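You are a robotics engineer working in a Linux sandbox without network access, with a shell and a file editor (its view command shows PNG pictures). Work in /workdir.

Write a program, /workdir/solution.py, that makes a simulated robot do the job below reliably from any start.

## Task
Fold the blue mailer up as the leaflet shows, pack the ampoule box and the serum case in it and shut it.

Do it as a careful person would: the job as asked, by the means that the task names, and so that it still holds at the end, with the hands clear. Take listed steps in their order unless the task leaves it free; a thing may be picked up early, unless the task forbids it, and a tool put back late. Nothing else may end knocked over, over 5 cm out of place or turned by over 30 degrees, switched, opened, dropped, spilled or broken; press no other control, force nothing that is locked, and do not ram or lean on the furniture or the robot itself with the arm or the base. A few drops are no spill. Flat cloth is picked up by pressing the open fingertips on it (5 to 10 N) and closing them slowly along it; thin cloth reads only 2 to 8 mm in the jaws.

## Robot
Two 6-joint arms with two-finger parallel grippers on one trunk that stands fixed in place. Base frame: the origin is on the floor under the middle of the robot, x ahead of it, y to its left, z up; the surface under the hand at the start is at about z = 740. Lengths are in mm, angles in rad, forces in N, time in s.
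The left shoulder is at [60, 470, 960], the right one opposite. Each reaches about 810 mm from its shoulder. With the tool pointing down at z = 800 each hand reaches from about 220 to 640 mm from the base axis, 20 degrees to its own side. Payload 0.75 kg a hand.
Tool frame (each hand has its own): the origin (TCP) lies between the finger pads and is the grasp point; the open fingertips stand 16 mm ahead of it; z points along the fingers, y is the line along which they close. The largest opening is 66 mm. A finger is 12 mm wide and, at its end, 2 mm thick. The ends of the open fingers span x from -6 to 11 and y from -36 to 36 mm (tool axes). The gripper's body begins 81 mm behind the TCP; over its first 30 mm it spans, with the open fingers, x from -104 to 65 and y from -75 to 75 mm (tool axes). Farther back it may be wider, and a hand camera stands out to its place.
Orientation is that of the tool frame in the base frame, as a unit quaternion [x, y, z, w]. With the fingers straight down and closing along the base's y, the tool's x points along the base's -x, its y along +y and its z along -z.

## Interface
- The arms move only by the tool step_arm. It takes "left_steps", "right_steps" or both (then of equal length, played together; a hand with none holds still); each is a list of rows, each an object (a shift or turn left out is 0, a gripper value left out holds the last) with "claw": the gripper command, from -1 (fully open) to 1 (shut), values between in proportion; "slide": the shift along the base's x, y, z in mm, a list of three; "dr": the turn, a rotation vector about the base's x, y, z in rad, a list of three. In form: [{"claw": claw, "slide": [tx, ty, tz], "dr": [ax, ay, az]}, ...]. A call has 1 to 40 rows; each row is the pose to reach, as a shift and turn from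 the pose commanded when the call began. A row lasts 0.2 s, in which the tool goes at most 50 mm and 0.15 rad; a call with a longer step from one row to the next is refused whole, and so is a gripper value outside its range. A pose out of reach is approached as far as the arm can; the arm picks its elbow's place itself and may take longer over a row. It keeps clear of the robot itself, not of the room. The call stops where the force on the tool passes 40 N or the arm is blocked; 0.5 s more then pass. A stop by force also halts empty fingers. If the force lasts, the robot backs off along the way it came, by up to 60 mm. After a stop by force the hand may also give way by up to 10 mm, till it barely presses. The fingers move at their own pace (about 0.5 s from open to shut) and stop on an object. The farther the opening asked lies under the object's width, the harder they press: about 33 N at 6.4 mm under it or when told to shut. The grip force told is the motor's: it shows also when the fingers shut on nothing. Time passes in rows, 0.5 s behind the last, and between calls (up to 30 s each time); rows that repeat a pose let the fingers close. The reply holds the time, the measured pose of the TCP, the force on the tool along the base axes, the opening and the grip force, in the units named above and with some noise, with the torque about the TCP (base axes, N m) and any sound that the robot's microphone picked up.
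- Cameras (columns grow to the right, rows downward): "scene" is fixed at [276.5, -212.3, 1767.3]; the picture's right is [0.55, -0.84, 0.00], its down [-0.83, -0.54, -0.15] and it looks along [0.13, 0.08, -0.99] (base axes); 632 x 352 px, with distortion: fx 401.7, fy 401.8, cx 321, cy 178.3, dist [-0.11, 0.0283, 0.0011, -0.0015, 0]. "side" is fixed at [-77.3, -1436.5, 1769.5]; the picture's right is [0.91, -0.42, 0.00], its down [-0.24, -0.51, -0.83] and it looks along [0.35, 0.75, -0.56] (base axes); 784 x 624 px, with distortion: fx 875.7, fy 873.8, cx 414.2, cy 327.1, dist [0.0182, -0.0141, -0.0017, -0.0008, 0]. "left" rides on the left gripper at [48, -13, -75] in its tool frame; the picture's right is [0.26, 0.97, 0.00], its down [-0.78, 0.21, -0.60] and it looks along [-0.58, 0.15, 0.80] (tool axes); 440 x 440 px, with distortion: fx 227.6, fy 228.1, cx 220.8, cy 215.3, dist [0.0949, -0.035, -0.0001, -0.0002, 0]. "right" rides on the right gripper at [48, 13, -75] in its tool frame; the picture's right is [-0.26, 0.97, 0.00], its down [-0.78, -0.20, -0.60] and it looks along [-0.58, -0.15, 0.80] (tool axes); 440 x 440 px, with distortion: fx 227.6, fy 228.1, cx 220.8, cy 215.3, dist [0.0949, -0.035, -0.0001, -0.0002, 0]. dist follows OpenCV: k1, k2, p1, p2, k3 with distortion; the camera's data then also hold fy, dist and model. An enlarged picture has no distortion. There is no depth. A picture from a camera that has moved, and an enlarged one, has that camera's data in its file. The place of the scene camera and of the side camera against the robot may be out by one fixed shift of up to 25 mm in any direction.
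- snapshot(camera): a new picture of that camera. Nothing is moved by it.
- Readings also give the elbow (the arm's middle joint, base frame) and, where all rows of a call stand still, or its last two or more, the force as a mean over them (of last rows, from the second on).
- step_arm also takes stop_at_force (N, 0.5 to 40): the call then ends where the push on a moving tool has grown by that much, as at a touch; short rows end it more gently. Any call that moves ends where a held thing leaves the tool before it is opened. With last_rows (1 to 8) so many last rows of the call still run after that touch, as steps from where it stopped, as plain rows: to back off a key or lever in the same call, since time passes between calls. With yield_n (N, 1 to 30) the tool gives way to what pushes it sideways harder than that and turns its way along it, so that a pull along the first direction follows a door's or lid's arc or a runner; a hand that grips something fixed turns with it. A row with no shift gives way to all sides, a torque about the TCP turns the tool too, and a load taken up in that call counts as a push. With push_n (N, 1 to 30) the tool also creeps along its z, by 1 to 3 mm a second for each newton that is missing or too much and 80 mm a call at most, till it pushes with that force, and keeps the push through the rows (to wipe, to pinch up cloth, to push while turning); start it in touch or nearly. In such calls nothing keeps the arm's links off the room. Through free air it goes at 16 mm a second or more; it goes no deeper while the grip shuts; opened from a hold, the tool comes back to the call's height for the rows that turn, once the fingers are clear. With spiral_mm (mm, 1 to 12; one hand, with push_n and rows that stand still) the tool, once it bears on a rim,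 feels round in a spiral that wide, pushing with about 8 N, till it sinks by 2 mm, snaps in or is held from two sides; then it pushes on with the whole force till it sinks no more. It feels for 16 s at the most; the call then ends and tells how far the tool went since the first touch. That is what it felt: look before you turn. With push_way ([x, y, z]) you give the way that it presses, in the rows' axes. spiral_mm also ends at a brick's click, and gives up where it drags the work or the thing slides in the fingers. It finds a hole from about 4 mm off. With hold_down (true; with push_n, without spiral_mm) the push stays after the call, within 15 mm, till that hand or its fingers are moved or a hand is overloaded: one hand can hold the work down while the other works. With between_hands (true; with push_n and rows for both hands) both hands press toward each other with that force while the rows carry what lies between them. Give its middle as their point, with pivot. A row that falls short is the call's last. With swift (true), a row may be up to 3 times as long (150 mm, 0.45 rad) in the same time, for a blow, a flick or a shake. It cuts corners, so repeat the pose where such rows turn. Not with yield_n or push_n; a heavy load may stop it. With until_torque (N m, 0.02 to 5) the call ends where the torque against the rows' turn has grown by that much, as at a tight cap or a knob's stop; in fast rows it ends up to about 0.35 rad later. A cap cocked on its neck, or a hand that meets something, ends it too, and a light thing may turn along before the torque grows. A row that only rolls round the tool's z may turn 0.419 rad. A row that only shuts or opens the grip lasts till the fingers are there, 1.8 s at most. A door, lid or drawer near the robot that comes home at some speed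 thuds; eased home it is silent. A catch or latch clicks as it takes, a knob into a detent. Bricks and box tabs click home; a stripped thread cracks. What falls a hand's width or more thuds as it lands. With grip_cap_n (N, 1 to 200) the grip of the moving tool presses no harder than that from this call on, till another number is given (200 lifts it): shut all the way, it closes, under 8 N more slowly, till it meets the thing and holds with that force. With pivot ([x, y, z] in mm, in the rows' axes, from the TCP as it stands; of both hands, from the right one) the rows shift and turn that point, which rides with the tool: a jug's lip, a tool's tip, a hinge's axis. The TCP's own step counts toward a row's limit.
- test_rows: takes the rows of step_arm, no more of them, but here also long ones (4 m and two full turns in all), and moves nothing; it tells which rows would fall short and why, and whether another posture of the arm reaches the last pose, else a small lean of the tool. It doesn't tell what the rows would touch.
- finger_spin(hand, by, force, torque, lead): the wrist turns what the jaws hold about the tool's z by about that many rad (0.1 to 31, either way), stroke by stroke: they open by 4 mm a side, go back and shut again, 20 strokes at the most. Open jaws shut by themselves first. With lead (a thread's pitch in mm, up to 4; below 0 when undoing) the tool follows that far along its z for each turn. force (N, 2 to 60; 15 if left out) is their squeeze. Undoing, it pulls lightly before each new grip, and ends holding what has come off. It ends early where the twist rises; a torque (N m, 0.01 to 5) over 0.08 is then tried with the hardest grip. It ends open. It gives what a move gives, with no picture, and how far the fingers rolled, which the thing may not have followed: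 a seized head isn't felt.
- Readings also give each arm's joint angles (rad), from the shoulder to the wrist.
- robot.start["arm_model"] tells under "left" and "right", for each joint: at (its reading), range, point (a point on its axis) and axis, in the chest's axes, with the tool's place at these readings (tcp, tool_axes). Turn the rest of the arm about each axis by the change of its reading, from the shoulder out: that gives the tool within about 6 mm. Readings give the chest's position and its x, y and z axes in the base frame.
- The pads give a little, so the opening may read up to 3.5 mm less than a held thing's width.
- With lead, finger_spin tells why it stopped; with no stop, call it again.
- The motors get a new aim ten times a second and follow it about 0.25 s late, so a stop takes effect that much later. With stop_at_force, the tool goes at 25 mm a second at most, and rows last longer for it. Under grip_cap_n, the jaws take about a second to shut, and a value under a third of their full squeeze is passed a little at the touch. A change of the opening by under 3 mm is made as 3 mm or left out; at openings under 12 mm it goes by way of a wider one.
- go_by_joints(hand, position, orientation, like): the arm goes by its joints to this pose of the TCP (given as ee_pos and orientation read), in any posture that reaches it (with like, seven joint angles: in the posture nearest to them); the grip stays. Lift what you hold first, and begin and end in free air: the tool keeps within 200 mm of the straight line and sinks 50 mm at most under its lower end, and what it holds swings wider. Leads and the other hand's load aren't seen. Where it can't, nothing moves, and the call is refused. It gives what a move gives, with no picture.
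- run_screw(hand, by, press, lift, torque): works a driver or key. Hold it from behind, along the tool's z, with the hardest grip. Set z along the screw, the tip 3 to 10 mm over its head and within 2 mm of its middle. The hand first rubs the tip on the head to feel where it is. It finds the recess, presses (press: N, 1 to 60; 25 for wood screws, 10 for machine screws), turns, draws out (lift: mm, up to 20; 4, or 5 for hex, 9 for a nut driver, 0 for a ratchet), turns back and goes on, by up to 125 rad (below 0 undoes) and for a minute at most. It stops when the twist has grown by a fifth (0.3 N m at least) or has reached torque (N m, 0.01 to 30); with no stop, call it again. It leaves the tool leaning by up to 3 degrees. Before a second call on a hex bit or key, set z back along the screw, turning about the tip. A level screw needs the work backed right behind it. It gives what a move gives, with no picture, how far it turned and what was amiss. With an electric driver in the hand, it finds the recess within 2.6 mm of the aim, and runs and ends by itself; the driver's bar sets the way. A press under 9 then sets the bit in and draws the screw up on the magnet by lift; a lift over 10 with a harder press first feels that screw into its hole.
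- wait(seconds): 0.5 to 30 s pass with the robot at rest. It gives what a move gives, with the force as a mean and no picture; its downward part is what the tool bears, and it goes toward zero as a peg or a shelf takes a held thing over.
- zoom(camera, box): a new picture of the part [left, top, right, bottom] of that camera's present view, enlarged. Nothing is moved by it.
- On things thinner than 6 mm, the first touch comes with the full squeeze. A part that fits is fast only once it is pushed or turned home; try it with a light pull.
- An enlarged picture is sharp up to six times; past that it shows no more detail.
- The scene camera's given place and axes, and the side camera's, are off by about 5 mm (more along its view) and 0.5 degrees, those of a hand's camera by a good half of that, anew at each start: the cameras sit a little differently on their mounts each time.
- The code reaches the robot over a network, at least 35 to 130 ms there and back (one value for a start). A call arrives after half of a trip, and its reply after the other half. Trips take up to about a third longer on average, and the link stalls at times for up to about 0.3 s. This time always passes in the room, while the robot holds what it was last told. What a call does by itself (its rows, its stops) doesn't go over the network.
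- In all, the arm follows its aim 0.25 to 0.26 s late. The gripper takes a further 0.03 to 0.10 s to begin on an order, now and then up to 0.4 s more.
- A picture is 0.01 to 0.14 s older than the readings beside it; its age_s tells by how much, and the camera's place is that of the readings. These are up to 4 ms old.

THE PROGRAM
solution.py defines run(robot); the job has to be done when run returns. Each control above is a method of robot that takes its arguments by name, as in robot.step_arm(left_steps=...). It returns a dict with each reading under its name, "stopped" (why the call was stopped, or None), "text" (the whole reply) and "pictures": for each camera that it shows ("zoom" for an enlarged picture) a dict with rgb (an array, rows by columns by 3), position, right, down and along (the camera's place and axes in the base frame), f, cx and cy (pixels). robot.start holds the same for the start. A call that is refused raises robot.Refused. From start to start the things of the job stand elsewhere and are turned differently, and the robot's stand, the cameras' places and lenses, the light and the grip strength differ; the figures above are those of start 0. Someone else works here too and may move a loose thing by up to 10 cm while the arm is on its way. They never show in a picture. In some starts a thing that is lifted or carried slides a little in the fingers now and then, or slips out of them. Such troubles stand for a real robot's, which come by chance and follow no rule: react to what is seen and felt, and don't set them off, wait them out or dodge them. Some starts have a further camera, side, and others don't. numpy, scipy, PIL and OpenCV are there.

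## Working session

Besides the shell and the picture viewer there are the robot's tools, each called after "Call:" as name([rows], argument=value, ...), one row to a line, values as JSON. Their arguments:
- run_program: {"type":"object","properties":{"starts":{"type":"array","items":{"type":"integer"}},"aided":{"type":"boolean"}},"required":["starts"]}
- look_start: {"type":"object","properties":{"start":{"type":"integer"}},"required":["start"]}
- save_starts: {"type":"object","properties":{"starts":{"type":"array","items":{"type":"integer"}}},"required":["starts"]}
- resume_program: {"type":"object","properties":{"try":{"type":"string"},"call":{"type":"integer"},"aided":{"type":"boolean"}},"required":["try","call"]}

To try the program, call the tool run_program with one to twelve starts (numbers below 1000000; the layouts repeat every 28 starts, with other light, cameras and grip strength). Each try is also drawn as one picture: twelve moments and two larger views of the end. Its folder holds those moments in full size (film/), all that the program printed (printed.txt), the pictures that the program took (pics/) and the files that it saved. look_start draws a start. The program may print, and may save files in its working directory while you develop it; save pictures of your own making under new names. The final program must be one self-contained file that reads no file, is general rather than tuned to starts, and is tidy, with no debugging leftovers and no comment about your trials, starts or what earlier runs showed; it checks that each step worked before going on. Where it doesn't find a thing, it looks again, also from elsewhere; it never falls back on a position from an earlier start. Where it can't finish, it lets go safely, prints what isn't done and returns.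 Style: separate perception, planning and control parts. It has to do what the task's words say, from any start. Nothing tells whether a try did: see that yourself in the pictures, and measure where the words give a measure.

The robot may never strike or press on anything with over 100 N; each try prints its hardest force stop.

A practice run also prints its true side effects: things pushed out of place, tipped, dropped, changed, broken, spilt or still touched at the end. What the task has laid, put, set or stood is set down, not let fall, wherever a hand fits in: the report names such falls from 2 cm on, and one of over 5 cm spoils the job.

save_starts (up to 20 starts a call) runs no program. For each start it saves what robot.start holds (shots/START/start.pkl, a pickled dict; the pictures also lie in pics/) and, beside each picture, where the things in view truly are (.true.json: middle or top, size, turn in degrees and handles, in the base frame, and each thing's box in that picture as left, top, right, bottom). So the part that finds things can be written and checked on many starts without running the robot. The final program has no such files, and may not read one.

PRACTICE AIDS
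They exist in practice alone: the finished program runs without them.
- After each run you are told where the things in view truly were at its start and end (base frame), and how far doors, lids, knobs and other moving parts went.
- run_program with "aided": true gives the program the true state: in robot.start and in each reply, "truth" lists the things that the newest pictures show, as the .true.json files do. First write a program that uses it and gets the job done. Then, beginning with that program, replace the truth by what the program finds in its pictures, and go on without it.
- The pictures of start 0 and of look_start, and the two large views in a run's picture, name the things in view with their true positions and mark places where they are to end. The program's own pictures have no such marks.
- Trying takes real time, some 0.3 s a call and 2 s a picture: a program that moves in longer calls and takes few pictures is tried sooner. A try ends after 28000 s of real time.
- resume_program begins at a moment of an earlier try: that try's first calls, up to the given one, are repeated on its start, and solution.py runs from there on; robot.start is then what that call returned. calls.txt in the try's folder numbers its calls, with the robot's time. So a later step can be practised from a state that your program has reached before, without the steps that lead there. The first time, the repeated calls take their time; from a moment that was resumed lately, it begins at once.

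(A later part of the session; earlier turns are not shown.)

Call:
run_program(starts=[0,1,2,3,4,5,6,7,8,10,11,12], aided=true)

```text
start 0: the program ran to its end; ended at 200 s after 115 calls; force stops 0; side effects: none; picture: runs/067_start0/film.png
truly, at the start (base frame, mm): blue mailer middle [371.0, -151.0, 741.0], turned -114.0 degrees; ampoule box middle [436.0, 139.0, 749.0], turned 101.0 degrees; blue mailer inside top [374.0, -153.0, 743.0], turned -114.0 degrees; serum case middle [310.0, -441.0, 749.0], turned 141.0 degrees; blue mailer right back ear middle [405.0, -293.0, 741.0], turned to 0.0 degrees (shut 90.0, open 0.0); blue mailer right lid wing middle [492.0, -318.0, 741.0], turned to 0.0 degrees (shut 90.0, open 0.0); blue mailer right inner wall middle [294.0, -326.0, 741.0], turned to 0.0 degrees (shut 90.0, open 0.0); blue mailer right wall top middle [307.0, -296.0, 741.0], turned to 0.0 degrees (shut 90.0, open 0.0); blue mailer right outer wall middle [321.0, -265.0, 741.0], turned to -0.0 degrees (shut 90.0, open 0.0); blue mailer back wall middle [453.0, -187.0, 741.0], turned to -0.0 degrees (shut 90.0, open 0.0); blue mailer lid middle [533.0, -222.0, 741.0], turned to -0.0 degrees (shut 90.0, open 0.0); blue mailer left front ear middle [336.0, -9.0, 741.0], turned to -0.0 degrees (shut 90.0, open 0.0); blue mailer right front ear middle [243.0, -222.0, 741.0], turned to -0.0 degrees (shut 90.0, open 0.0); blue mailer front wall middle [289.0, -115.0, 741.0], turned to 0.0 degrees (shut 90.0, open 0.0); blue mailer tuck flap middle [610.0, -256.0, 741.0], turned to -0.0 degrees (shut 90.0, open 0.0); blue mailer left outer wall middle [420.0, -37.0, 741.0], turned to -0.0 degrees (shut 90.0, open 0.0)
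truly, at the end (base frame, mm): blue mailer middle [332.0, -70.0, 742.0], turned -92.0 degrees; ampoule box middle [557.0, 248.0, 749.0], turned -135.0 degrees; blue mailer inside top [336.0, -70.0, 743.0], turned -92.0 degrees; serum case middle [310.0, -441.0, 749.0], turned 141.0 degrees; scrap tray middle [360.0, 410.0, 755.0], turned -90.0 degrees; element middle [310.0, 555.0, 762.0], turned -90.0 degrees; clogged element middle [460.0, 560.0, 762.0], turned -90.0 degrees; blue mailer right inner wall middle [326.0, -261.0, 742.0], turned to -0.0 degrees (shut 90.0, open 0.0); blue mailer right wall top middle [327.0, -228.0, 742.0], turned to 0.9 degrees (shut 90.0, open 0.0); blue mailer right outer wall middle [328.0, -194.0, 742.0], turned to -0.0 degrees (shut 90.0, open 0.0); blue mailer right back ear middle [416.0, -189.0, 742.0], turned to 0.1 degrees (shut 90.0, open 0.0); blue mailer right front ear middle [240.0, -183.0, 742.0], turned to 0.1 degrees (shut 90.0, open 0.0); blue mailer right lid wing middle [507.0, -180.0, 742.0], turned to 0.0 degrees (shut 90.0, open 0.0); blue mailer left inner wall middle [338.0, 121.0, 742.0], turned to -0.0 degrees (shut 90.0, open 0.0); blue mailer left wall top middle [337.0, 88.0, 742.0], turned to 0.6 degrees (shut 90.0, open 0.0)
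truly, parts that move: blue mailer right back ear turns from 90 (shut) to 0 (open) degrees: 0 at the start, 0 to 0.1 on the way, 0.1 at the end; blue mailer right lid wing turns from 90 (shut) to 0 (open) degrees: 0 at the start, 0 to 0 on the way, 0 at the end; blue mailer right inner wall turns from 90 (shut) to 0 (open) degrees: 0 at the start, 0 to 0 on the way, -0 at the end; blue mailer right wall top turns from 90 (shut) to 0 (open) degrees: 0 at the start, 0 to 0.9 on the way, 0.9 at the end; blue mailer right outer wall turns from 90 (shut) to 0 (open) degrees: -0 at the start, -0.1 to -0 on the way, -0 at the end; blue mailer back wall turns from 90 (shut) to 0 (open) degrees: -0 at the start, -0 to -0 on the way, -0 at the end; blue mailer lid turns from 90 (shut) to 0 (open) degrees: -0 at the start, -0 to -0 on the way, 0 at the end; blue mailer left front ear turns from 90 (shut) to 0 (open) degrees: -0 at the start, -0 to -0 on the way, 0 at the end
ps; raising the back wall; folding the front wall; folding the back wall; folding the ears in; folding the right wall; folding the left wall; packing the ampoule box; packing the serum case; folding the lid's flaps; shutting the lid.
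 112 WITHDRAW it did not come out right
end call 115 t 200 cpu 15

start 1: the program ran to its end; ended at 200 s after 115 calls; force stops 0; side effects: none; picture: runs/067_start1/film.png
truly, at the start (base frame, mm): blue mailer middle [380.0, -159.0, 741.0], turned -94.0 degrees; ampoule box middle [359.0, 198.0, 749.0], turned 43.0 degrees; blue mailer inside top [384.0, -160.0, 743.0], turned -94.0 degrees; serum case middle [412.0, -496.0, 749.0], turned 93.0 degrees; blue mailer left inner wall middle [392.0, 31.0, 741.0], turned to 0.0 degrees (shut 90.0, open 0.0); blue mailer left wall top middle [390.0, -2.0, 741.0], turned to 0.0 degrees (shut 90.0, open 0.0); blue mailer left outer wall middle [388.0, -36.0, 741.0], turned to -0.0 degrees (shut 90.0, open 0.0); blue mailer left front ear middle [299.0, -38.0, 741.0], turned to -0.0 degrees (shut 90.0, open 0.0); blue mailer right inner wall middle [367.0, -350.0, 741.0], turned to 0.0 degrees (shut 90.0, open 0.0); blue mailer right wall top middle [369.0, -317.0, 741.0], turned to 0.0 degrees (shut 90.0, open 0.0); blue mailer left back ear middle [475.0, -49.0, 741.0], turned to 0.0 degrees (shut 90.0, open 0.0); blue mailer right outer wall middle [372.0, -283.0, 741.0], turned to -0.0 degrees (shut 90.0, open 0.0); blue mailer right back ear middle [460.0, -281.0, 741.0], turned to 0.0 degrees (shut 90.0, open 0.0); blue mailer right front ear middle [284.0, -269.0, 741.0], turned to -0.0 degrees (shut 90.0, open 0.0); blue mailer front wall middle [291.0, -154.0, 741.0], turned to 0.0 degrees (shut 90.0, open 0.0); blue mailer back wall middle [469.0, -165.0, 741.0], turned to -0.0 degrees (shut 90.0, open 0.0)
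truly, at the end (base frame, mm): blue mailer middle [325.0, -74.0, 742.0], turned -90.0 degrees; ampoule box middle [554.0, 244.0, 749.0], turned 44.0 degrees; blue mailer inside top [329.0, -74.0, 743.0], turned -90.0 degrees; serum case middle [412.0, -496.0, 749.0], turned 93.0 degrees; scrap tray middle [360.0, 410.0, 755.0], turned -90.0 degrees; element middle [310.0, 555.0, 762.0], turned -90.0 degrees; clogged element middle [460.0, 560.0, 762.0], turned -90.0 degrees; blue mailer right inner wall middle [326.0, -265.0, 742.0], turned to 0.0 degrees (shut 90.0, open 0.0); blue mailer right wall top middle [326.0, -232.0, 742.0], turned to 0.8 degrees (shut 90.0, open 0.0); blue mailer right outer wall middle [326.0, -198.0, 742.0], turned to -0.0 degrees (shut 90.0, open 0.0); blue mailer right back ear middle [414.0, -190.0, 742.0], turned to 0.1 degrees (shut 90.0, open 0.0); blue mailer right front ear middle [237.0, -191.0, 742.0], turned to 0.1 degrees (shut 90.0, open 0.0); blue mailer right lid wing middle [504.0, -177.0, 742.0], turned to 0.1 degrees (shut 90.0, open 0.0); blue mailer left inner wall middle [324.0, 117.0, 742.0], turned to -0.0 degrees (shut 90.0, open 0.0); blue mailer left wall top middle [324.0, 84.0, 742.0], turned to 0.7 degrees (shut 90.0, open 0.0)
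truly, parts that move: blue mailer left inner wall turns from 90 (shut) to 0 (open) degrees: 0 at the start, 0 to 0 on the way, -0 at the end; blue mailer left wall top turns from 90 (shut) to 0 (open) degrees: 0 at the start, 0 to 0.7 on the way, 0.7 at the end; blue mailer left outer wall turns from 90 (shut) to 0 (open) degrees: -0 at the start, -0.1 to -0 on the way, 0 at the end; blue mailer left front ear turns from 90 (shut) to 0 (open) degrees: -0 at the start, -0 to -0 on the way, 0 at the end; blue mailer right inner wall turns from 90 (shut) to 0 (open) degrees: 0 at the start, 0 to 0 on the way, 0 at the end; blue mailer right wall top turns from 90 (shut) to 0 (open) degrees: 0 at the start, 0 to 0.8 on the way, 0.8 at the end; blue mailer left back ear turns from 90 (shut) to 0 (open) degrees: 0 at the start, 0 to 0 on the way, 0 at the end; blue mailer right outer wall turns from 90 (shut) to 0 (open) degrees: -0 at the start, -0.1 to -0 on the way, -0 at the end
ps; raising the back wall; folding the front wall; folding the back wall; folding the ears in; folding the right wall; folding the left wall; packing the ampoule box; packing the serum case; folding the lid's flaps; shutting the lid.
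 112 WITHDRAW it did not come out right
end call 115 t 200 cpu 14

start 2: the program ran to its end; ended at 203 s after 117 calls; force stops 0; side effects: none; picture: runs/067_start2/film.png
truly, at the start (base frame, mm): blue mailer middle [336.0, -222.0, 741.0], turned -57.0 degrees; ampoule box middle [390.0, 78.0, 749.0], turned -21.0 degrees; blue mailer inside top [339.0, -220.0, 743.0], turned -57.0 degrees; serum case middle [243.0, -462.0, 749.0], turned 47.0 degrees; blue mailer left inner wall middle [233.0, -61.0, 741.0], turned to 0.0 degrees (shut 90.0, open 0.0); blue mailer left wall top middle [251.0, -89.0, 741.0], turned to 0.0 degrees (shut 90.0, open 0.0); blue mailer left back ear middle [348.0, -77.0, 741.0], turned to 0.0 degrees (shut 90.0, open 0.0); blue mailer left outer wall middle [269.0, -118.0, 741.0], turned to -0.0 degrees (shut 90.0, open 0.0); blue mailer left lid wing middle [430.0, -38.0, 741.0], turned to 0.0 degrees (shut 90.0, open 0.0); blue mailer left front ear middle [199.0, -172.0, 741.0], turned to -0.0 degrees (shut 90.0, open 0.0); blue mailer back wall middle [411.0, -174.0, 741.0], turned to -0.0 degrees (shut 90.0, open 0.0); blue mailer lid middle [485.0, -127.0, 741.0], turned to -0.0 degrees (shut 90.0, open 0.0); blue mailer right front ear middle [324.0, -368.0, 741.0], turned to -0.0 degrees (shut 90.0, open 0.0); blue mailer front wall middle [261.0, -270.0, 741.0], turned to 0.0 degrees (shut 90.0, open 0.0); blue mailer right inner wall middle [439.0, -383.0, 741.0], turned to 0.0 degrees (shut 90.0, open 0.0); blue mailer right wall top middle [421.0, -355.0, 741.0], turned to 0.0 degrees (shut 90.0, open 0.0)
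truly, at the end (base frame, mm): blue mailer middle [321.0, -71.0, 742.0], turned -88.0 degrees; ampoule box middle [551.0, 253.0, 749.0], turned 46.0 degrees; blue mailer inside top [325.0, -71.0, 743.0], turned -88.0 degrees; serum case middle [243.0, -462.0, 749.0], turned 47.0 degrees; element middle [260.0, 505.0, 762.0], turned -90.0 degrees; scrap tray middle [310.0, 360.0, 755.0], turned -90.0 degrees; clogged element middle [410.0, 510.0, 762.0], turned -90.0 degrees; blue mailer right inner wall middle [328.0, -262.0, 742.0], turned to -0.0 degrees (shut 90.0, open 0.0); blue mailer right wall top middle [327.0, -229.0, 742.0], turned to 0.6 degrees (shut 90.0, open 0.0); blue mailer right outer wall middle [325.0, -195.0, 742.0], turned to -0.0 degrees (shut 90.0, open 0.0); blue mailer right back ear middle [413.0, -184.0, 742.0], turned to 0.1 degrees (shut 90.0, open 0.0); blue mailer right front ear middle [237.0, -191.0, 742.0], turned to 0.1 degrees (shut 90.0, open 0.0); demister leaflet middle [659.0, 580.0, 873.0], turned -90.0 degrees; blue mailer left inner wall middle [313.0, 120.0, 742.0], turned to -0.0 degrees (shut 90.0, open 0.0); blue mailer right lid wing middle [503.0, -169.0, 742.0], turned to 0.1 degrees (shut 90.0, open 0.0); blue mailer left wall top middle [315.0, 87.0, 742.0], turned to 0.6 degrees (shut 90.0, open 0.0)
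truly, parts that move: blue mailer left inner wall turns from 90 (shut) to 0 (open) degrees: 0 at the start, 0 to 0 on the way, -0 at the end; blue mailer left wall top turns from 90 (shut) to 0 (open) degrees: 0 at the start, 0 to 0.6 on the way, 0.6 at the end; blue mailer left back ear turns from 90 (shut) to 0 (open) degrees: 0 at the start, 0 to 0.1 on the way, 0.1 at the end; blue mailer left outer wall turns from 90 (shut) to 0 (open) degrees: -0 at the start, -0.1 to -0 on the way, -0 at the end; blue mailer left lid wing turns from 90 (shut) to 0 (open) degrees: 0 at the start, 0 to 0.1 on the way, 0.1 at the end; blue mailer left front ear turns from 90 (shut) to 0 (open) degrees: -0 at the start, -0 to -0 on the way, 0 at the end; blue mailer back wall turns from 90 (shut) to 0 (open) degrees: -0 at the start, -0 to -0 on the way, -0 at the end; blue mailer lid turns from 90 (shut) to 0 (open) degrees: -0 at the start, -0 to -0 on the way, 0 at the end
ps; raising the back wall; folding the front wall; folding the back wall; folding the ears in; folding the right wall; folding the left wall; packing the ampoule box; packing the serum case; folding the lid's flaps; shutting the lid.
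 114 WITHDRAW it did not come out right
end call 117 t 203 cpu 14

start 3: the program ran to its end; ended at 163 s after 99 calls; force stops 0; side effects: none; picture: runs/067_start3/film.png
truly, at the start (base frame, mm): blue mailer middle [347.0, -172.0, 741.0], turned -93.0 degrees; ampoule box middle [290.0, 148.0, 749.0], turned -17.0 degrees; blue mailer inside top [351.0, -172.0, 743.0], turned -93.0 degrees; serum case middle [419.0, -503.0, 749.0], turned -91.0 degrees; blue mailer left front ear middle [265.0, -51.0, 741.0], turned to -0.0 degrees (shut 90.0, open 0.0); blue mailer left wall top middle [356.0, -15.0, 741.0], turned to 0.0 degrees (shut 90.0, open 0.0); blue mailer left inner wall middle [357.0, 19.0, 741.0], turned to 0.0 degrees (shut 90.0, open 0.0); blue mailer left outer wall middle [354.0, -48.0, 741.0], turned to -0.0 degrees (shut 90.0, open 0.0); blue mailer left back ear middle [441.0, -61.0, 741.0], turned to 0.0 degrees (shut 90.0, open 0.0); blue mailer front wall middle [258.0, -167.0, 741.0], turned to 0.0 degrees (shut 90.0, open 0.0); blue mailer right inner wall middle [337.0, -363.0, 741.0], turned to 0.0 degrees (shut 90.0, open 0.0); blue mailer right wall top middle [339.0, -330.0, 741.0], turned to 0.0 degrees (shut 90.0, open 0.0); blue mailer back wall middle [437.0, -177.0, 741.0], turned to -0.0 degrees (shut 90.0, open 0.0); blue mailer right outer wall middle [340.0, -296.0, 741.0], turned to -0.0 degrees (shut 90.0, open 0.0); blue mailer left lid wing middle [531.0, -77.0, 741.0], turned to 0.0 degrees (shut 90.0, open 0.0); blue mailer right back ear middle [429.0, -293.0, 741.0], turned to 0.0 degrees (shut 90.0, open 0.0)
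truly, at the end (base frame, mm): blue mailer middle [326.0, -71.0, 742.0], turned -89.0 degrees; ampoule box middle [551.0, 248.0, 749.0], turned -135.0 degrees; blue mailer inside top [330.0, -71.0, 743.0], turned -89.0 degrees; serum case middle [419.0, -503.0, 749.0], turned -91.0 degrees; scrap tray middle [360.0, 410.0, 755.0], turned -90.0 degrees; element middle [310.0, 555.0, 762.0], turned -90.0 degrees; clogged element middle [460.0, 560.0, 762.0], turned -90.0 degrees; blue mailer right inner wall middle [328.0, -262.0, 742.0], turned to 0.0 degrees (shut 90.0, open 0.0); blue mailer right wall top middle [327.0, -229.0, 742.0], turned to 0.9 degrees (shut 90.0, open 0.0); blue mailer right outer wall middle [327.0, -195.0, 742.0], turned to -0.0 degrees (shut 90.0, open 0.0); blue mailer right front ear middle [239.0, -188.0, 742.0], turned to 0.1 degrees (shut 90.0, open 0.0); blue mailer right back ear middle [415.0, -187.0, 742.0], turned to 0.1 degrees (shut 90.0, open 0.0); blue mailer right lid wing middle [505.0, -174.0, 742.0], turned to 0.1 degrees (shut 90.0, open 0.0); blue mailer left inner wall middle [324.0, 120.0, 742.0], turned to 0.0 degrees (shut 90.0, open 0.0); blue mailer left wall top middle [324.0, 86.0, 742.0], turned to 0.7 degrees (shut 90.0, open 0.0)
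truly, parts that move: blue mailer left front ear turns from 90 (shut) to 0 (open) degrees: -0 at the start, -0 to -0 on the way, 0 at the end; blue mailer left wall top turns from 90 (shut) to 0 (open) degrees: 0 at the start, 0 to 0.7 on the way, 0.7 at the end; blue mailer left inner wall turns from 90 (shut) to 0 (open) degrees: 0 at the start, 0 to 0 on the way, 0 at the end; blue mailer left outer wall turns from 90 (shut) to 0 (open) degrees: -0 at the start, -0.1 to -0 on the way, -0 at the end; blue mailer left back ear turns from 90 (shut) to 0 (open) degrees: 0 at the start, 0 to 0 on the way, 0 at the end; blue mailer front wall turns from 90 (shut) to 0 (open) degrees: 0 at the start, 0 to 0.1 on the way, 0.1 at the end; blue mailer right inner wall turns from 90 (shut) to 0 (open) degrees: 0 at the start, 0 to 0 on the way, 0 at the end; blue mailer right wall top turns from 90 (shut) to 0 (open) degrees: 0 at the start, 0 to 0.9 on the way, 0.9 at the end
laps; raising the back wall; folding the front wall; folding the back wall; folding the ears in; folding the right wall; folding the left wall; packing the ampoule box; packing the serum case; folding the lid's flaps; shutting the lid.
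 96 WITHDRAW it did not come out right
end call 99 t 163 cpu 13

start 4: the program ran to its end; ended at 164 s after 99 calls; force stops 0; side effects: none; picture: runs/067_start4/film.png
truly, at the start (base frame, mm): blue mailer middle [302.0, -129.0, 741.0], turned -106.0 degrees; ampoule box middle [429.0, 147.0, 749.0], turned -157.0 degrees; blue mailer inside top [306.0, -131.0, 743.0], turned -106.0 degrees; serum case middle [283.0, -424.0, 749.0], turned 45.0 degrees; blue mailer left outer wall middle [336.0, -10.0, 741.0], turned to -0.0 degrees (shut 90.0, open 0.0); blue mailer left front ear middle [249.0, 7.0, 741.0], turned to -0.0 degrees (shut 90.0, open 0.0); blue mailer left wall top middle [346.0, 22.0, 741.0], turned to 0.0 degrees (shut 90.0, open 0.0); blue mailer left inner wall middle [355.0, 54.0, 741.0], turned to 0.0 degrees (shut 90.0, open 0.0); blue mailer front wall middle [216.0, -105.0, 741.0], turned to 0.0 degrees (shut 90.0, open 0.0); blue mailer left back ear middle [419.0, -42.0, 741.0], turned to 0.0 degrees (shut 90.0, open 0.0); blue mailer right lid wing middle [444.0, -280.0, 741.0], turned to 0.0 degrees (shut 90.0, open 0.0); blue mailer right back ear middle [354.0, -266.0, 741.0], turned to 0.0 degrees (shut 90.0, open 0.0); blue mailer back wall middle [388.0, -154.0, 741.0], turned to -0.0 degrees (shut 90.0, open 0.0); blue mailer right inner wall middle [249.0, -313.0, 741.0], turned to 0.0 degrees (shut 90.0, open 0.0); blue mailer right wall top middle [258.0, -281.0, 741.0], turned to 0.0 degrees (shut 90.0, open 0.0); blue mailer right outer wall middle [267.0, -249.0, 741.0], turned to -0.0 degrees (shut 90.0, open 0.0)
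truly, at the end (base frame, mm): blue mailer middle [325.0, -74.0, 741.0], turned -92.0 degrees; ampoule box middle [560.0, 241.0, 749.0], turned -136.0 degrees; blue mailer inside top [329.0, -74.0, 743.0], turned -92.0 degrees; serum case middle [283.0, -424.0, 749.0], turned 45.0 degrees; scrap tray middle [360.0, 410.0, 755.0], turned -90.0 degrees; element middle [310.0, 555.0, 762.0], turned -90.0 degrees; clogged element middle [460.0, 560.0, 762.0], turned -90.0 degrees; blue mailer right inner wall middle [319.0, -265.0, 742.0], turned to -0.0 degrees (shut 90.0, open 0.0); blue mailer right wall top middle [320.0, -232.0, 742.0], turned to 0.7 degrees (shut 90.0, open 0.0); blue mailer right outer wall middle [321.0, -198.0, 741.0], turned to -0.0 degrees (shut 90.0, open 0.0); blue mailer right back ear middle [410.0, -193.0, 742.0], turned to 0.1 degrees (shut 90.0, open 0.0); blue mailer right front ear middle [233.0, -187.0, 742.0], turned to 0.1 degrees (shut 90.0, open 0.0); blue mailer right lid wing middle [500.0, -184.0, 742.0], turned to 0.0 degrees (shut 90.0, open 0.0); blue mailer left inner wall middle [331.0, 117.0, 742.0], turned to -0.0 degrees (shut 90.0, open 0.0); blue mailer left wall top middle [330.0, 84.0, 742.0], turned to 0.5 degrees (shut 90.0, open 0.0)
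truly, parts that move: blue mailer left outer wall turns from 90 (shut) to 0 (open) degrees: -0 at the start, -0.1 to -0 on the way, 0 at the end; blue mailer left front ear turns from 90 (shut) to 0 (open) degrees: -0 at the start, -0 to -0 on the way, 0 at the end; blue mailer left wall top turns from 90 (shut) to 0 (open) degrees: 0 at the start, 0 to 0.5 on the way, 0.5 at the end; blue mailer left inner wall turns from 90 (shut) to 0 (open) degrees: 0 at the start, 0 to 0 on the way, -0 at the end; blue mailer front wall turns from 90 (shut) to 0 (open) degrees: 0 at the start, 0 to 0.2 on the way, 0.2 at the end; blue mailer left back ear turns from 90 (shut) to 0 (open) degrees: 0 at the start, 0 to 0 on the way, 0 at the end; blue mailer right lid wing turns from 90 (shut) to 0 (open) degrees: 0 at the start, 0 to 0 on the way, 0 at the end; blue mailer right back ear turns from 90 (shut) to 0 (open) degrees: 0 at the start, 0 to 0.1 on the way, 0.1 at the end
laps; raising the back wall; folding the front wall; folding the back wall; folding the ears in; folding the right wall; folding the left wall; packing the ampoule box; packing the serum case; folding the lid's flaps; shutting the lid.
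 96 WITHDRAW it did not come out right
end call 99 t 164 cpu 12

start 5: the program ran to its end; ended at 177 s after 100 calls; force stops 0; side effects: none; picture: runs/067_start5/film.png
truly, at the start (base frame, mm): blue mailer middle [320.0, -214.0, 741.0], turned -108.0 degrees; ampoule box middle [419.0, 75.0, 749.0], turned -22.0 degrees; blue mailer inside top [324.0, -215.0, 743.0], turned -108.0 degrees; serum case middle [373.0, -468.0, 749.0], turned 77.0 degrees; clogged element middle [410.0, 510.0, 762.0], turned -90.0 degrees; element middle [260.0, 505.0, 762.0], turned -90.0 degrees; demister leaflet middle [659.0, 580.0, 873.0], turned -90.0 degrees; filter dome middle [450.0, 800.0, 790.0], turned -90.0 degrees; scrap tray middle [310.0, 360.0, 755.0], turned -90.0 degrees; blue mailer right inner wall middle [262.0, -396.0, 741.0], turned to 0.0 degrees (shut 90.0, open 0.0); blue mailer right back ear middle [369.0, -352.0, 741.0], turned to 0.0 degrees (shut 90.0, open 0.0); clamp plate middle [340.0, 820.0, 747.0], turned -90.0 degrees; blue mailer right wall top middle [272.0, -365.0, 741.0], turned to 0.0 degrees (shut 90.0, open 0.0); blue mailer right lid wing middle [458.0, -368.0, 741.0], turned to 0.0 degrees (shut 90.0, open 0.0); blue mailer right outer wall middle [283.0, -332.0, 741.0], turned to -0.0 degrees (shut 90.0, open 0.0); blue mailer right front ear middle [201.0, -298.0, 741.0], turned to -0.0 degrees (shut 90.0, open 0.0)
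truly, at the end (base frame, mm): blue mailer middle [324.0, -72.0, 742.0], turned -91.0 degrees; ampoule box middle [551.0, 244.0, 749.0], turned 44.0 degrees; blue mailer inside top [328.0, -72.0, 743.0], turned -91.0 degrees; serum case middle [373.0, -468.0, 749.0], turned 77.0 degrees; element middle [260.0, 505.0, 762.0], turned -90.0 degrees; scrap tray middle [310.0, 360.0, 755.0], turned -90.0 degrees; clogged element middle [410.0, 510.0, 762.0], turned -90.0 degrees; blue mailer right inner wall middle [321.0, -263.0, 742.0], turned to -0.0 degrees (shut 90.0, open 0.0); blue mailer right wall top middle [322.0, -229.0, 742.0], turned to 0.9 degrees (shut 90.0, open 0.0); blue mailer right outer wall middle [322.0, -196.0, 741.0], turned to -0.0 degrees (shut 90.0, open 0.0); blue mailer right back ear middle [411.0, -189.0, 742.0], turned to 0.1 degrees (shut 90.0, open 0.0); blue mailer right front ear middle [234.0, -186.0, 742.0], turned to 0.1 degrees (shut 90.0, open 0.0); demister leaflet middle [659.0, 580.0, 873.0], turned -90.0 degrees; blue mailer left inner wall middle [327.0, 120.0, 742.0], turned to -0.0 degrees (shut 90.0, open 0.0); blue mailer right lid wing middle [501.0, -179.0, 742.0], turned to 0.1 degrees (shut 90.0, open 0.0); blue mailer left wall top middle [327.0, 86.0, 742.0], turned to 0.5 degrees (shut 90.0, open 0.0)
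truly, parts that move: blue mailer right inner wall turns from 90 (shut) to 0 (open) degrees: 0 at the start, 0 to 0 on the way, -0 at the end; blue mailer right back ear turns from 90 (shut) to 0 (open) degrees: 0 at the start, 0 to 0.1 on the way, 0.1 at the end; blue mailer right wall top turns from 90 (shut) to 0 (open) degrees: 0 at the start, 0 to 1.3 on the way, 0.9 at the end; blue mailer right lid wing turns from 90 (shut) to 0 (open) degrees: 0 at the start, 0 to 0.1 on the way, 0.1 at the end; blue mailer right outer wall turns from 90 (shut) to 0 (open) degrees: -0 at the start, -0.1 to -0 on the way, -0 at the end; blue mailer right front ear turns from 90 (shut) to 0 (open) degrees: -0 at the start, -0 to 0.1 on the way, 0.1 at the end; blue mailer back wall turns from 90 (shut) to 0 (open) degrees: -0 at the start, -0 to -0 on the way, -0 at the end; blue mailer lid turns from 90 (shut) to 0 (open) degrees: -0 at the start, -0 to -0 on the way, 0 at the end
aps; raising the back wall; folding the front wall; folding the back wall; folding the ears in; folding the right wall; folding the left wall; packing the ampoule box; packing the serum case; folding the lid's flaps; shutting the lid.
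 97 WITHDRAW it did not come out right
end call 100 t 176 cpu 13

start 6: the program ran to its end; ended at 198 s after 115 calls; force stops 0; side effects: none; picture: runs/067_start6/film.png
truly, at the start (base frame, mm): blue mailer middle [376.0, -97.0, 741.0], turned -110.0 degrees; ampoule box middle [589.0, 214.0, 749.0], turned 48.0 degrees; blue mailer inside top [380.0, -98.0, 743.0], turned -110.0 degrees; serum case middle [449.0, -469.0, 749.0], turned -168.0 degrees; blue mailer right back ear middle [421.0, -236.0, 741.0], turned to 0.0 degrees (shut 90.0, open 0.0); blue mailer right lid wing middle [510.0, -255.0, 741.0], turned to 0.0 degrees (shut 90.0, open 0.0); blue mailer right wall top middle [324.0, -246.0, 741.0], turned to 0.0 degrees (shut 90.0, open 0.0); blue mailer right outer wall middle [335.0, -214.0, 741.0], turned to -0.0 degrees (shut 90.0, open 0.0); blue mailer right inner wall middle [312.0, -277.0, 741.0], turned to 0.0 degrees (shut 90.0, open 0.0); blue mailer back wall middle [461.0, -127.0, 741.0], turned to -0.0 degrees (shut 90.0, open 0.0); blue mailer lid middle [544.0, -156.0, 741.0], turned to -0.0 degrees (shut 90.0, open 0.0); blue mailer left front ear middle [332.0, 42.0, 741.0], turned to -0.0 degrees (shut 90.0, open 0.0); blue mailer front wall middle [292.0, -67.0, 741.0], turned to 0.0 degrees (shut 90.0, open 0.0); blue mailer right front ear middle [254.0, -177.0, 741.0], turned to -0.0 degrees (shut 90.0, open 0.0); blue mailer left outer wall middle [418.0, 20.0, 741.0], turned to -0.0 degrees (shut 90.0, open 0.0); blue mailer tuck flap middle [623.0, -185.0, 741.0], turned to -0.0 degrees (shut 90.0, open 0.0)
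truly, at the end (base frame, mm): blue mailer middle [330.0, -68.0, 742.0], turned -92.0 degrees; ampoule box middle [552.0, 250.0, 749.0], turned 45.0 degrees; blue mailer inside top [334.0, -68.0, 743.0], turned -92.0 degrees; serum case middle [449.0, -469.0, 749.0], turned -168.0 degrees; scrap tray middle [410.0, 460.0, 755.0], turned -90.0 degrees; element middle [360.0, 605.0, 762.0], turned -90.0 degrees; blue mailer right inner wall middle [324.0, -259.0, 742.0], turned to -0.0 degrees (shut 90.0, open 0.0); blue mailer right wall top middle [325.0, -225.0, 742.0], turned to 0.6 degrees (shut 90.0, open 0.0); clogged element middle [510.0, 610.0, 762.0], turned -90.0 degrees; blue mailer right outer wall middle [326.0, -192.0, 741.0], turned to -0.0 degrees (shut 90.0, open 0.0); blue mailer right back ear middle [415.0, -186.0, 742.0], turned to 0.0 degrees (shut 90.0, open 0.0); blue mailer right front ear middle [239.0, -181.0, 742.0], turned to 0.0 degrees (shut 90.0, open 0.0); blue mailer right lid wing middle [505.0, -178.0, 742.0], turned to 0.0 degrees (shut 90.0, open 0.0); blue mailer left inner wall middle [336.0, 123.0, 742.0], turned to -0.0 degrees (shut 90.0, open 0.0); blue mailer left wall top middle [335.0, 90.0, 742.0], turned to 0.8 degrees (shut 90.0, open 0.0)
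truly, parts that move: blue mailer right back ear turns from 90 (shut) to 0 (open) degrees: 0 at the start, 0 to 0 on the way, 0 at the end; blue mailer right lid wing turns from 90 (shut) to 0 (open) degrees: 0 at the start, 0 to 0 on the way, 0 at the end; blue mailer right wall top turns from 90 (shut) to 0 (open) degrees: 0 at the start, 0 to 0.6 on the way, 0.6 at the end; blue mailer right outer wall turns from 90 (shut) to 0 (open) degrees: -0 at the start, -0.1 to -0 on the way, -0 at the end; blue mailer right inner wall turns from 90 (shut) to 0 (open) degrees: 0 at the start, 0 to 0 on the way, -0 at the end; blue mailer back wall turns from 90 (shut) to 0 (open) degrees: -0 at the start, -0 to -0 on the way, -0 at the end; blue mailer lid turns from 90 (shut) to 0 (open) degrees: -0 at the start, -0 to -0 on the way, 0 at the end; blue mailer left front ear turns from 90 (shut) to 0 (open) degrees: -0 at the start, -0 to -0 on the way, 0 at the end
ps; raising the back wall; folding the front wall; folding the back wall; folding the ears in; folding the right wall; folding the left wall; packing the ampoule box; packing the serum case; folding the lid's flaps; shutting the lid.
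 112 WITHDRAW it did not come out right
end call 115 t 198 cpu 13

start 7: the program ran to its end; ended at 232 s after 131 calls; force stops 0; side effects: none; picture: runs/067_start7/film.png
truly, at the start (base frame, mm): blue mailer middle [385.0, -115.0, 741.0], turned -121.0 degrees; ampoule box middle [299.0, 147.0, 749.0], turned 164.0 degrees; blue mailer inside top [389.0, -117.0, 743.0], turned -121.0 degrees; serum case middle [404.0, -445.0, 749.0], turned -10.0 degrees; blue mailer right lid wing middle [485.0, -296.0, 741.0], turned to 0.0 degrees (shut 90.0, open 0.0); blue mailer right back ear middle [402.0, -260.0, 741.0], turned to 0.0 degrees (shut 90.0, open 0.0); blue mailer front wall middle [309.0, -69.0, 741.0], turned to 0.0 degrees (shut 90.0, open 0.0); blue mailer left front ear middle [369.0, 30.0, 741.0], turned to -0.0 degrees (shut 90.0, open 0.0); blue mailer lid middle [538.0, -206.0, 741.0], turned to -0.0 degrees (shut 90.0, open 0.0); blue mailer right inner wall middle [287.0, -279.0, 741.0], turned to 0.0 degrees (shut 90.0, open 0.0); blue mailer right wall top middle [305.0, -251.0, 741.0], turned to 0.0 degrees (shut 90.0, open 0.0); blue mailer right outer wall middle [322.0, -221.0, 741.0], turned to -0.0 degrees (shut 90.0, open 0.0); blue mailer tuck flap middle [610.0, -249.0, 741.0], turned to -0.0 degrees (shut 90.0, open 0.0); blue mailer back wall middle [462.0, -161.0, 741.0], turned to -0.0 degrees (shut 90.0, open 0.0); blue mailer left outer wall middle [449.0, -8.0, 741.0], turned to -0.0 degrees (shut 90.0, open 0.0); blue mailer left wall top middle [466.0, 21.0, 741.0], turned to 0.0 degrees (shut 90.0, open 0.0)
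truly, at the end (base frame, mm): blue mailer middle [317.0, -73.0, 742.0], turned -92.0 degrees; ampoule box middle [548.0, 240.0, 749.0], turned 45.0 degrees; blue mailer inside top [321.0, -74.0, 743.0], turned -92.0 degrees; serum case middle [404.0, -445.0, 749.0], turned -10.0 degrees; scrap tray middle [360.0, 410.0, 755.0], turned -90.0 degrees; element middle [310.0, 555.0, 762.0], turned -90.0 degrees; clogged element middle [460.0, 560.0, 762.0], turned -90.0 degrees; blue mailer right inner wall middle [311.0, -264.0, 742.0], turned to -0.0 degrees (shut 90.0, open 0.0); blue mailer right wall top middle [312.0, -231.0, 742.0], turned to 1.0 degrees (shut 90.0, open 0.0); blue mailer right outer wall middle [313.0, -197.0, 742.0], turned to -0.0 degrees (shut 90.0, open 0.0); blue mailer right back ear middle [401.0, -192.0, 742.0], turned to 0.0 degrees (shut 90.0, open 0.0); blue mailer right front ear middle [225.0, -187.0, 742.0], turned to 0.0 degrees (shut 90.0, open 0.0); blue mailer right lid wing middle [492.0, -184.0, 742.0], turned to 0.0 degrees (shut 90.0, open 0.0); blue mailer left inner wall middle [323.0, 118.0, 742.0], turned to -0.0 degrees (shut 90.0, open 0.0); blue mailer left wall top middle [322.0, 84.0, 742.0], turned to 0.6 degrees (shut 90.0, open 0.0)
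truly, parts that move: blue mailer right lid wing turns from 90 (shut) to 0 (open) degrees: 0 at the start, 0 to 0 on the way, 0 at the end; blue mailer right back ear turns from 90 (shut) to 0 (open) degrees: 0 at the start, 0 to 0 on the way, 0 at the end; blue mailer front wall turns from 90 (shut) to 0 (open) degrees: 0 at the start, 0 to 0.1 on the way, 0.1 at the end; blue mailer left front ear turns from 90 (shut) to 0 (open) degrees: -0 at the start, -0 to -0 on the way, 0 at the end; blue mailer lid turns from 90 (shut) to 0 (open) degrees: -0 at the start, -0 to -0 on the way, 0 at the end; blue mailer right inner wall turns from 90 (shut) to 0 (open) degrees: 0 at the start, 0 to 0 on the way, -0 at the end; blue mailer right wall top turns from 90 (shut) to 0 (open) degrees: 0 at the start, 0 to 1 on the way, 1 at the end; blue mailer right outer wall turns from 90 (shut) to 0 (open) degrees: -0 at the start, -0.1 to -0 on the way, -0 at the end
ps; raising the back wall; folding the front wall; folding the back wall; folding the ears in; folding the right wall; folding the left wall; packing the ampoule box; packing the serum case; folding the lid's flaps; shutting the lid.
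 128 WITHDRAW it did not come out right
end call 131 t 232 cpu 14

start 8: the program ran to its end; ended at 210 s after 115 calls; force stops 0; side effects: none; picture: runs/067_start8/film.png
truly, at the start (base frame, mm): blue mailer middle [329.0, -122.0, 741.0], turned -62.0 degrees; ampoule box middle [495.0, 206.0, 749.0], turned 63.0 degrees; blue mailer inside top [332.0, -120.0, 743.0], turned -62.0 degrees; serum case middle [298.0, -428.0, 749.0], turned -44.0 degrees; blue mailer right inner wall middle [418.0, -291.0, 741.0], turned to 0.0 degrees (shut 90.0, open 0.0); blue mailer left back ear middle [353.0, 22.0, 741.0], turned to 0.0 degrees (shut 90.0, open 0.0); blue mailer right wall top middle [403.0, -261.0, 741.0], turned to 0.0 degrees (shut 90.0, open 0.0); blue mailer left lid wing middle [438.0, 54.0, 741.0], turned to 0.0 degrees (shut 90.0, open 0.0); blue mailer left wall top middle [255.0, 18.0, 741.0], turned to 0.0 degrees (shut 90.0, open 0.0); blue mailer left outer wall middle [271.0, -12.0, 741.0], turned to -0.0 degrees (shut 90.0, open 0.0); blue mailer left inner wall middle [240.0, 47.0, 741.0], turned to 0.0 degrees (shut 90.0, open 0.0); blue mailer right outer wall middle [387.0, -231.0, 741.0], turned to -0.0 degrees (shut 90.0, open 0.0); blue mailer right front ear middle [305.0, -266.0, 741.0], turned to -0.0 degrees (shut 90.0, open 0.0); blue mailer back wall middle [408.0, -80.0, 741.0], turned to -0.0 degrees (shut 90.0, open 0.0); blue mailer lid middle [486.0, -39.0, 741.0], turned to -0.0 degrees (shut 90.0, open 0.0); blue mailer right back ear middle [461.0, -183.0, 741.0], turned to 0.0 degrees (shut 90.0, open 0.0)
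truly, at the end (base frame, mm): blue mailer middle [318.0, -73.0, 742.0], turned -87.0 degrees; ampoule box middle [552.0, 248.0, 749.0], turned 45.0 degrees; blue mailer inside top [322.0, -72.0, 743.0], turned -87.0 degrees; serum case middle [298.0, -428.0, 749.0], turned -44.0 degrees; scrap tray middle [360.0, 410.0, 755.0], turned -90.0 degrees; element middle [310.0, 555.0, 762.0], turned -90.0 degrees; clogged element middle [460.0, 560.0, 762.0], turned -90.0 degrees; blue mailer right inner wall middle [326.0, -264.0, 742.0], turned to -0.0 degrees (shut 90.0, open 0.0); blue mailer right wall top middle [325.0, -230.0, 742.0], turned to 0.7 degrees (shut 90.0, open 0.0); blue mailer right outer wall middle [323.0, -196.0, 742.0], turned to -0.0 degrees (shut 90.0, open 0.0); blue mailer right front ear middle [235.0, -193.0, 742.0], turned to 0.1 degrees (shut 90.0, open 0.0); blue mailer right back ear middle [411.0, -185.0, 742.0], turned to 0.1 degrees (shut 90.0, open 0.0); blue mailer right lid wing middle [501.0, -169.0, 742.0], turned to 0.0 degrees (shut 90.0, open 0.0); blue mailer left inner wall middle [309.0, 118.0, 742.0], turned to -0.0 degrees (shut 90.0, open 0.0); blue mailer left wall top middle [311.0, 85.0, 742.0], turned to 0.7 degrees (shut 90.0, open 0.0)
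truly, parts that move: blue mailer right inner wall turns from 90 (shut) to 0 (open) degrees: 0 at the start, 0 to 0 on the way, -0 at the end; blue mailer left back ear turns from 90 (shut) to 0 (open) degrees: 0 at the start, 0 to 0.1 on the way, 0 at the end; blue mailer right wall top turns from 90 (shut) to 0 (open) degrees: 0 at the start, 0 to 0.7 on the way, 0.7 at the end; blue mailer left lid wing turns from 90 (shut) to 0 (open) degrees: 0 at the start, 0 to 0 on the way, 0 at the end; blue mailer left wall top turns from 90 (shut) to 0 (open) degrees: 0 at the start, 0 to 0.7 on the way, 0.7 at the end; blue mailer left outer wall turns from 90 (shut) to 0 (open) degrees: -0 at the start, -0.1 to -0 on the way, 0 at the end; blue mailer left inner wall turns from 90 (shut) to 0 (open) degrees: 0 at the start, 0 to 0 on the way, -0 at the end; blue mailer right outer wall turns from 90 (shut) to 0 (open) degrees: -0 at the start, -0.1 to -0 on the way, -0 at the end
ps; raising the back wall; folding the front wall; folding the back wall; folding the ears in; folding the right wall; folding the left wall; packing the ampoule box; packing the serum case; folding the lid's flaps; shutting the lid.
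 112 WITHDRAW it did not come out right
end call 115 t 210 cpu 14

start 10: the program ran to its end; ended at 200 s after 115 calls; force stops 0; side effects: none; picture: runs/067_start10/film.png
truly, at the start (base frame, mm): blue mailer middle [352.0, -152.0, 741.0], turned -123.0 degrees; ampoule box middle [391.0, 184.0, 749.0], turned -124.0 degrees; blue mailer inside top [355.0, -155.0, 743.0], turned -123.0 degrees; serum case middle [310.0, -488.0, 749.0], turned -152.0 degrees; blue mailer left front ear middle [340.0, -7.0, 741.0], turned to -0.0 degrees (shut 90.0, open 0.0); blue mailer front wall middle [277.0, -104.0, 741.0], turned to 0.0 degrees (shut 90.0, open 0.0); blue mailer right wall top middle [267.0, -285.0, 741.0], turned to 0.0 degrees (shut 90.0, open 0.0); blue mailer right inner wall middle [249.0, -314.0, 741.0], turned to 0.0 degrees (shut 90.0, open 0.0); blue mailer right back ear middle [364.0, -298.0, 741.0], turned to 0.0 degrees (shut 90.0, open 0.0); blue mailer right outer wall middle [285.0, -257.0, 741.0], turned to -0.0 degrees (shut 90.0, open 0.0); blue mailer left outer wall middle [419.0, -48.0, 741.0], turned to -0.0 degrees (shut 90.0, open 0.0); blue mailer left wall top middle [437.0, -19.0, 741.0], turned to 0.0 degrees (shut 90.0, open 0.0); blue mailer left inner wall middle [455.0, 9.0, 741.0], turned to 0.0 degrees (shut 90.0, open 0.0); blue mailer right lid wing middle [446.0, -337.0, 741.0], turned to 0.0 degrees (shut 90.0, open 0.0); blue mailer right front ear middle [215.0, -203.0, 741.0], turned to -0.0 degrees (shut 90.0, open 0.0); blue mailer back wall middle [428.0, -201.0, 741.0], turned to -0.0 degrees (shut 90.0, open 0.0)
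truly, at the end (base frame, mm): blue mailer middle [322.0, -74.0, 742.0], turned -93.0 degrees; ampoule box middle [548.0, 243.0, 749.0], turned -136.0 degrees; blue mailer inside top [326.0, -74.0, 743.0], turned -93.0 degrees; serum case middle [310.0, -488.0, 749.0], turned -152.0 degrees; element middle [260.0, 505.0, 762.0], turned -90.0 degrees; scrap tray middle [310.0, 360.0, 755.0], turned -90.0 degrees; clogged element middle [410.0, 510.0, 762.0], turned -90.0 degrees; blue mailer right inner wall middle [312.0, -265.0, 742.0], turned to -0.0 degrees (shut 90.0, open 0.0); blue mailer right wall top middle [313.0, -231.0, 742.0], turned to 0.7 degrees (shut 90.0, open 0.0); blue mailer right outer wall middle [315.0, -197.0, 742.0], turned to -0.0 degrees (shut 90.0, open 0.0); blue mailer right back ear middle [404.0, -194.0, 742.0], turned to 0.1 degrees (shut 90.0, open 0.0); blue mailer right front ear middle [228.0, -185.0, 742.0], turned to 0.0 degrees (shut 90.0, open 0.0); blue mailer right lid wing middle [494.0, -188.0, 742.0], turned to 0.0 degrees (shut 90.0, open 0.0); demister leaflet middle [659.0, 580.0, 873.0], turned -90.0 degrees; blue mailer left inner wall middle [332.0, 117.0, 742.0], turned to -0.0 degrees (shut 90.0, open 0.0); blue mailer left wall top middle [330.0, 84.0, 742.0], turned to 0.6 degrees (shut 90.0, open 0.0)
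truly, parts that move: blue mailer left front ear turns from 90 (shut) to 0 (open) degrees: -0 at the start, -0 to -0 on the way, 0 at the end; blue mailer front wall turns from 90 (shut) to 0 (open) degrees: 0 at the start, 0 to 0.2 on the way, 0.2 at the end; blue mailer right wall top turns from 90 (shut) to 0 (open) degrees: 0 at the start, 0 to 0.7 on the way, 0.7 at the end; blue mailer right inner wall turns from 90 (shut) to 0 (open) degrees: 0 at the start, 0 to 0 on the way, -0 at the end; blue mailer right back ear turns from 90 (shut) to 0 (open) degrees: 0 at the start, 0 to 0.1 on the way, 0.1 at the end; blue mailer right outer wall turns from 90 (shut) to 0 (open) degrees: -0 at the start, -0.1 to -0 on the way, -0 at the end; blue mailer left outer wall turns from 90 (shut) to 0 (open) degrees: -0 at the start, -0.1 to -0 on the way, -0 at the end; blue mailer left wall top turns from 90 (shut) to 0 (open) degrees: 0 at the start, 0 to 0.6 on the way, 0.6 at the end
ps; raising the back wall; folding the front wall; folding the back wall; folding the ears in; folding the right wall; folding the left wall; packing the ampoule box; packing the serum case; folding the lid's flaps; shutting the lid.
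 112 WITHDRAW it did not come out right
end call 115 t 200 cpu 16

start 11: the program ran to its end; ended at 221 s after 120 calls; force stops 1, the hardest at 40 N; side effects: none; picture: runs/067_start11/film.png
truly, at the start (base frame, mm): blue mailer middle [295.0, -108.0, 741.0], turned -109.0 degrees; ampoule box middle [254.0, 234.0, 749.0], turned 105.0 degrees; blue mailer inside top [299.0, -109.0, 743.0], turned -109.0 degrees; serum case middle [324.0, -427.0, 749.0], turned 139.0 degrees; blue mailer right lid wing middle [429.0, -266.0, 741.0], turned to 0.0 degrees (shut 90.0, open 0.0); blue mailer right back ear middle [340.0, -247.0, 741.0], turned to 0.0 degrees (shut 90.0, open 0.0); blue mailer lid middle [463.0, -167.0, 741.0], turned to -0.0 degrees (shut 90.0, open 0.0); blue mailer left front ear middle [251.0, 31.0, 741.0], turned to -0.0 degrees (shut 90.0, open 0.0); blue mailer tuck flap middle [542.0, -195.0, 741.0], turned to -0.0 degrees (shut 90.0, open 0.0); blue mailer left outer wall middle [337.0, 9.0, 741.0], turned to -0.0 degrees (shut 90.0, open 0.0); blue mailer left wall top middle [348.0, 41.0, 741.0], turned to 0.0 degrees (shut 90.0, open 0.0); blue mailer right inner wall middle [232.0, -288.0, 741.0], turned to 0.0 degrees (shut 90.0, open 0.0); blue mailer right wall top middle [243.0, -257.0, 741.0], turned to 0.0 degrees (shut 90.0, open 0.0); blue mailer left inner wall middle [359.0, 72.0, 741.0], turned to 0.0 degrees (shut 90.0, open 0.0); blue mailer right outer wall middle [254.0, -225.0, 741.0], turned to -0.0 degrees (shut 90.0, open 0.0); blue mailer back wall middle [380.0, -138.0, 741.0], turned to -0.0 degrees (shut 90.0, open 0.0)
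truly, at the end (base frame, mm): blue mailer middle [318.0, -70.0, 742.0], turned -91.0 degrees; ampoule box middle [547.0, 246.0, 749.0], turned 45.0 degrees; blue mailer inside top [322.0, -70.0, 743.0], turned -91.0 degrees; serum case middle [324.0, -427.0, 749.0], turned 139.0 degrees; scrap tray middle [310.0, 460.0, 755.0], turned -90.0 degrees; element middle [260.0, 605.0, 762.0], turned -90.0 degrees; clogged element middle [410.0, 610.0, 762.0], turned -90.0 degrees; blue mailer right inner wall middle [314.0, -261.0, 742.0], turned to -0.0 degrees (shut 90.0, open 0.0); blue mailer right wall top middle [315.0, -228.0, 742.0], turned to 0.9 degrees (shut 90.0, open 0.0); blue mailer right outer wall middle [315.0, -194.0, 742.0], turned to -0.0 degrees (shut 90.0, open 0.0); blue mailer right back ear middle [404.0, -188.0, 742.0], turned to 0.2 degrees (shut 90.0, open 0.0); blue mailer right front ear middle [227.0, -184.0, 742.0], turned to 0.2 degrees (shut 90.0, open 0.0); blue mailer right lid wing middle [494.0, -178.0, 742.0], turned to 0.0 degrees (shut 90.0, open 0.0); blue mailer left inner wall middle [322.0, 121.0, 742.0], turned to -0.0 degrees (shut 90.0, open 0.0); blue mailer left wall top middle [321.0, 88.0, 742.0], turned to 0.7 degrees (shut 90.0, open 0.0)
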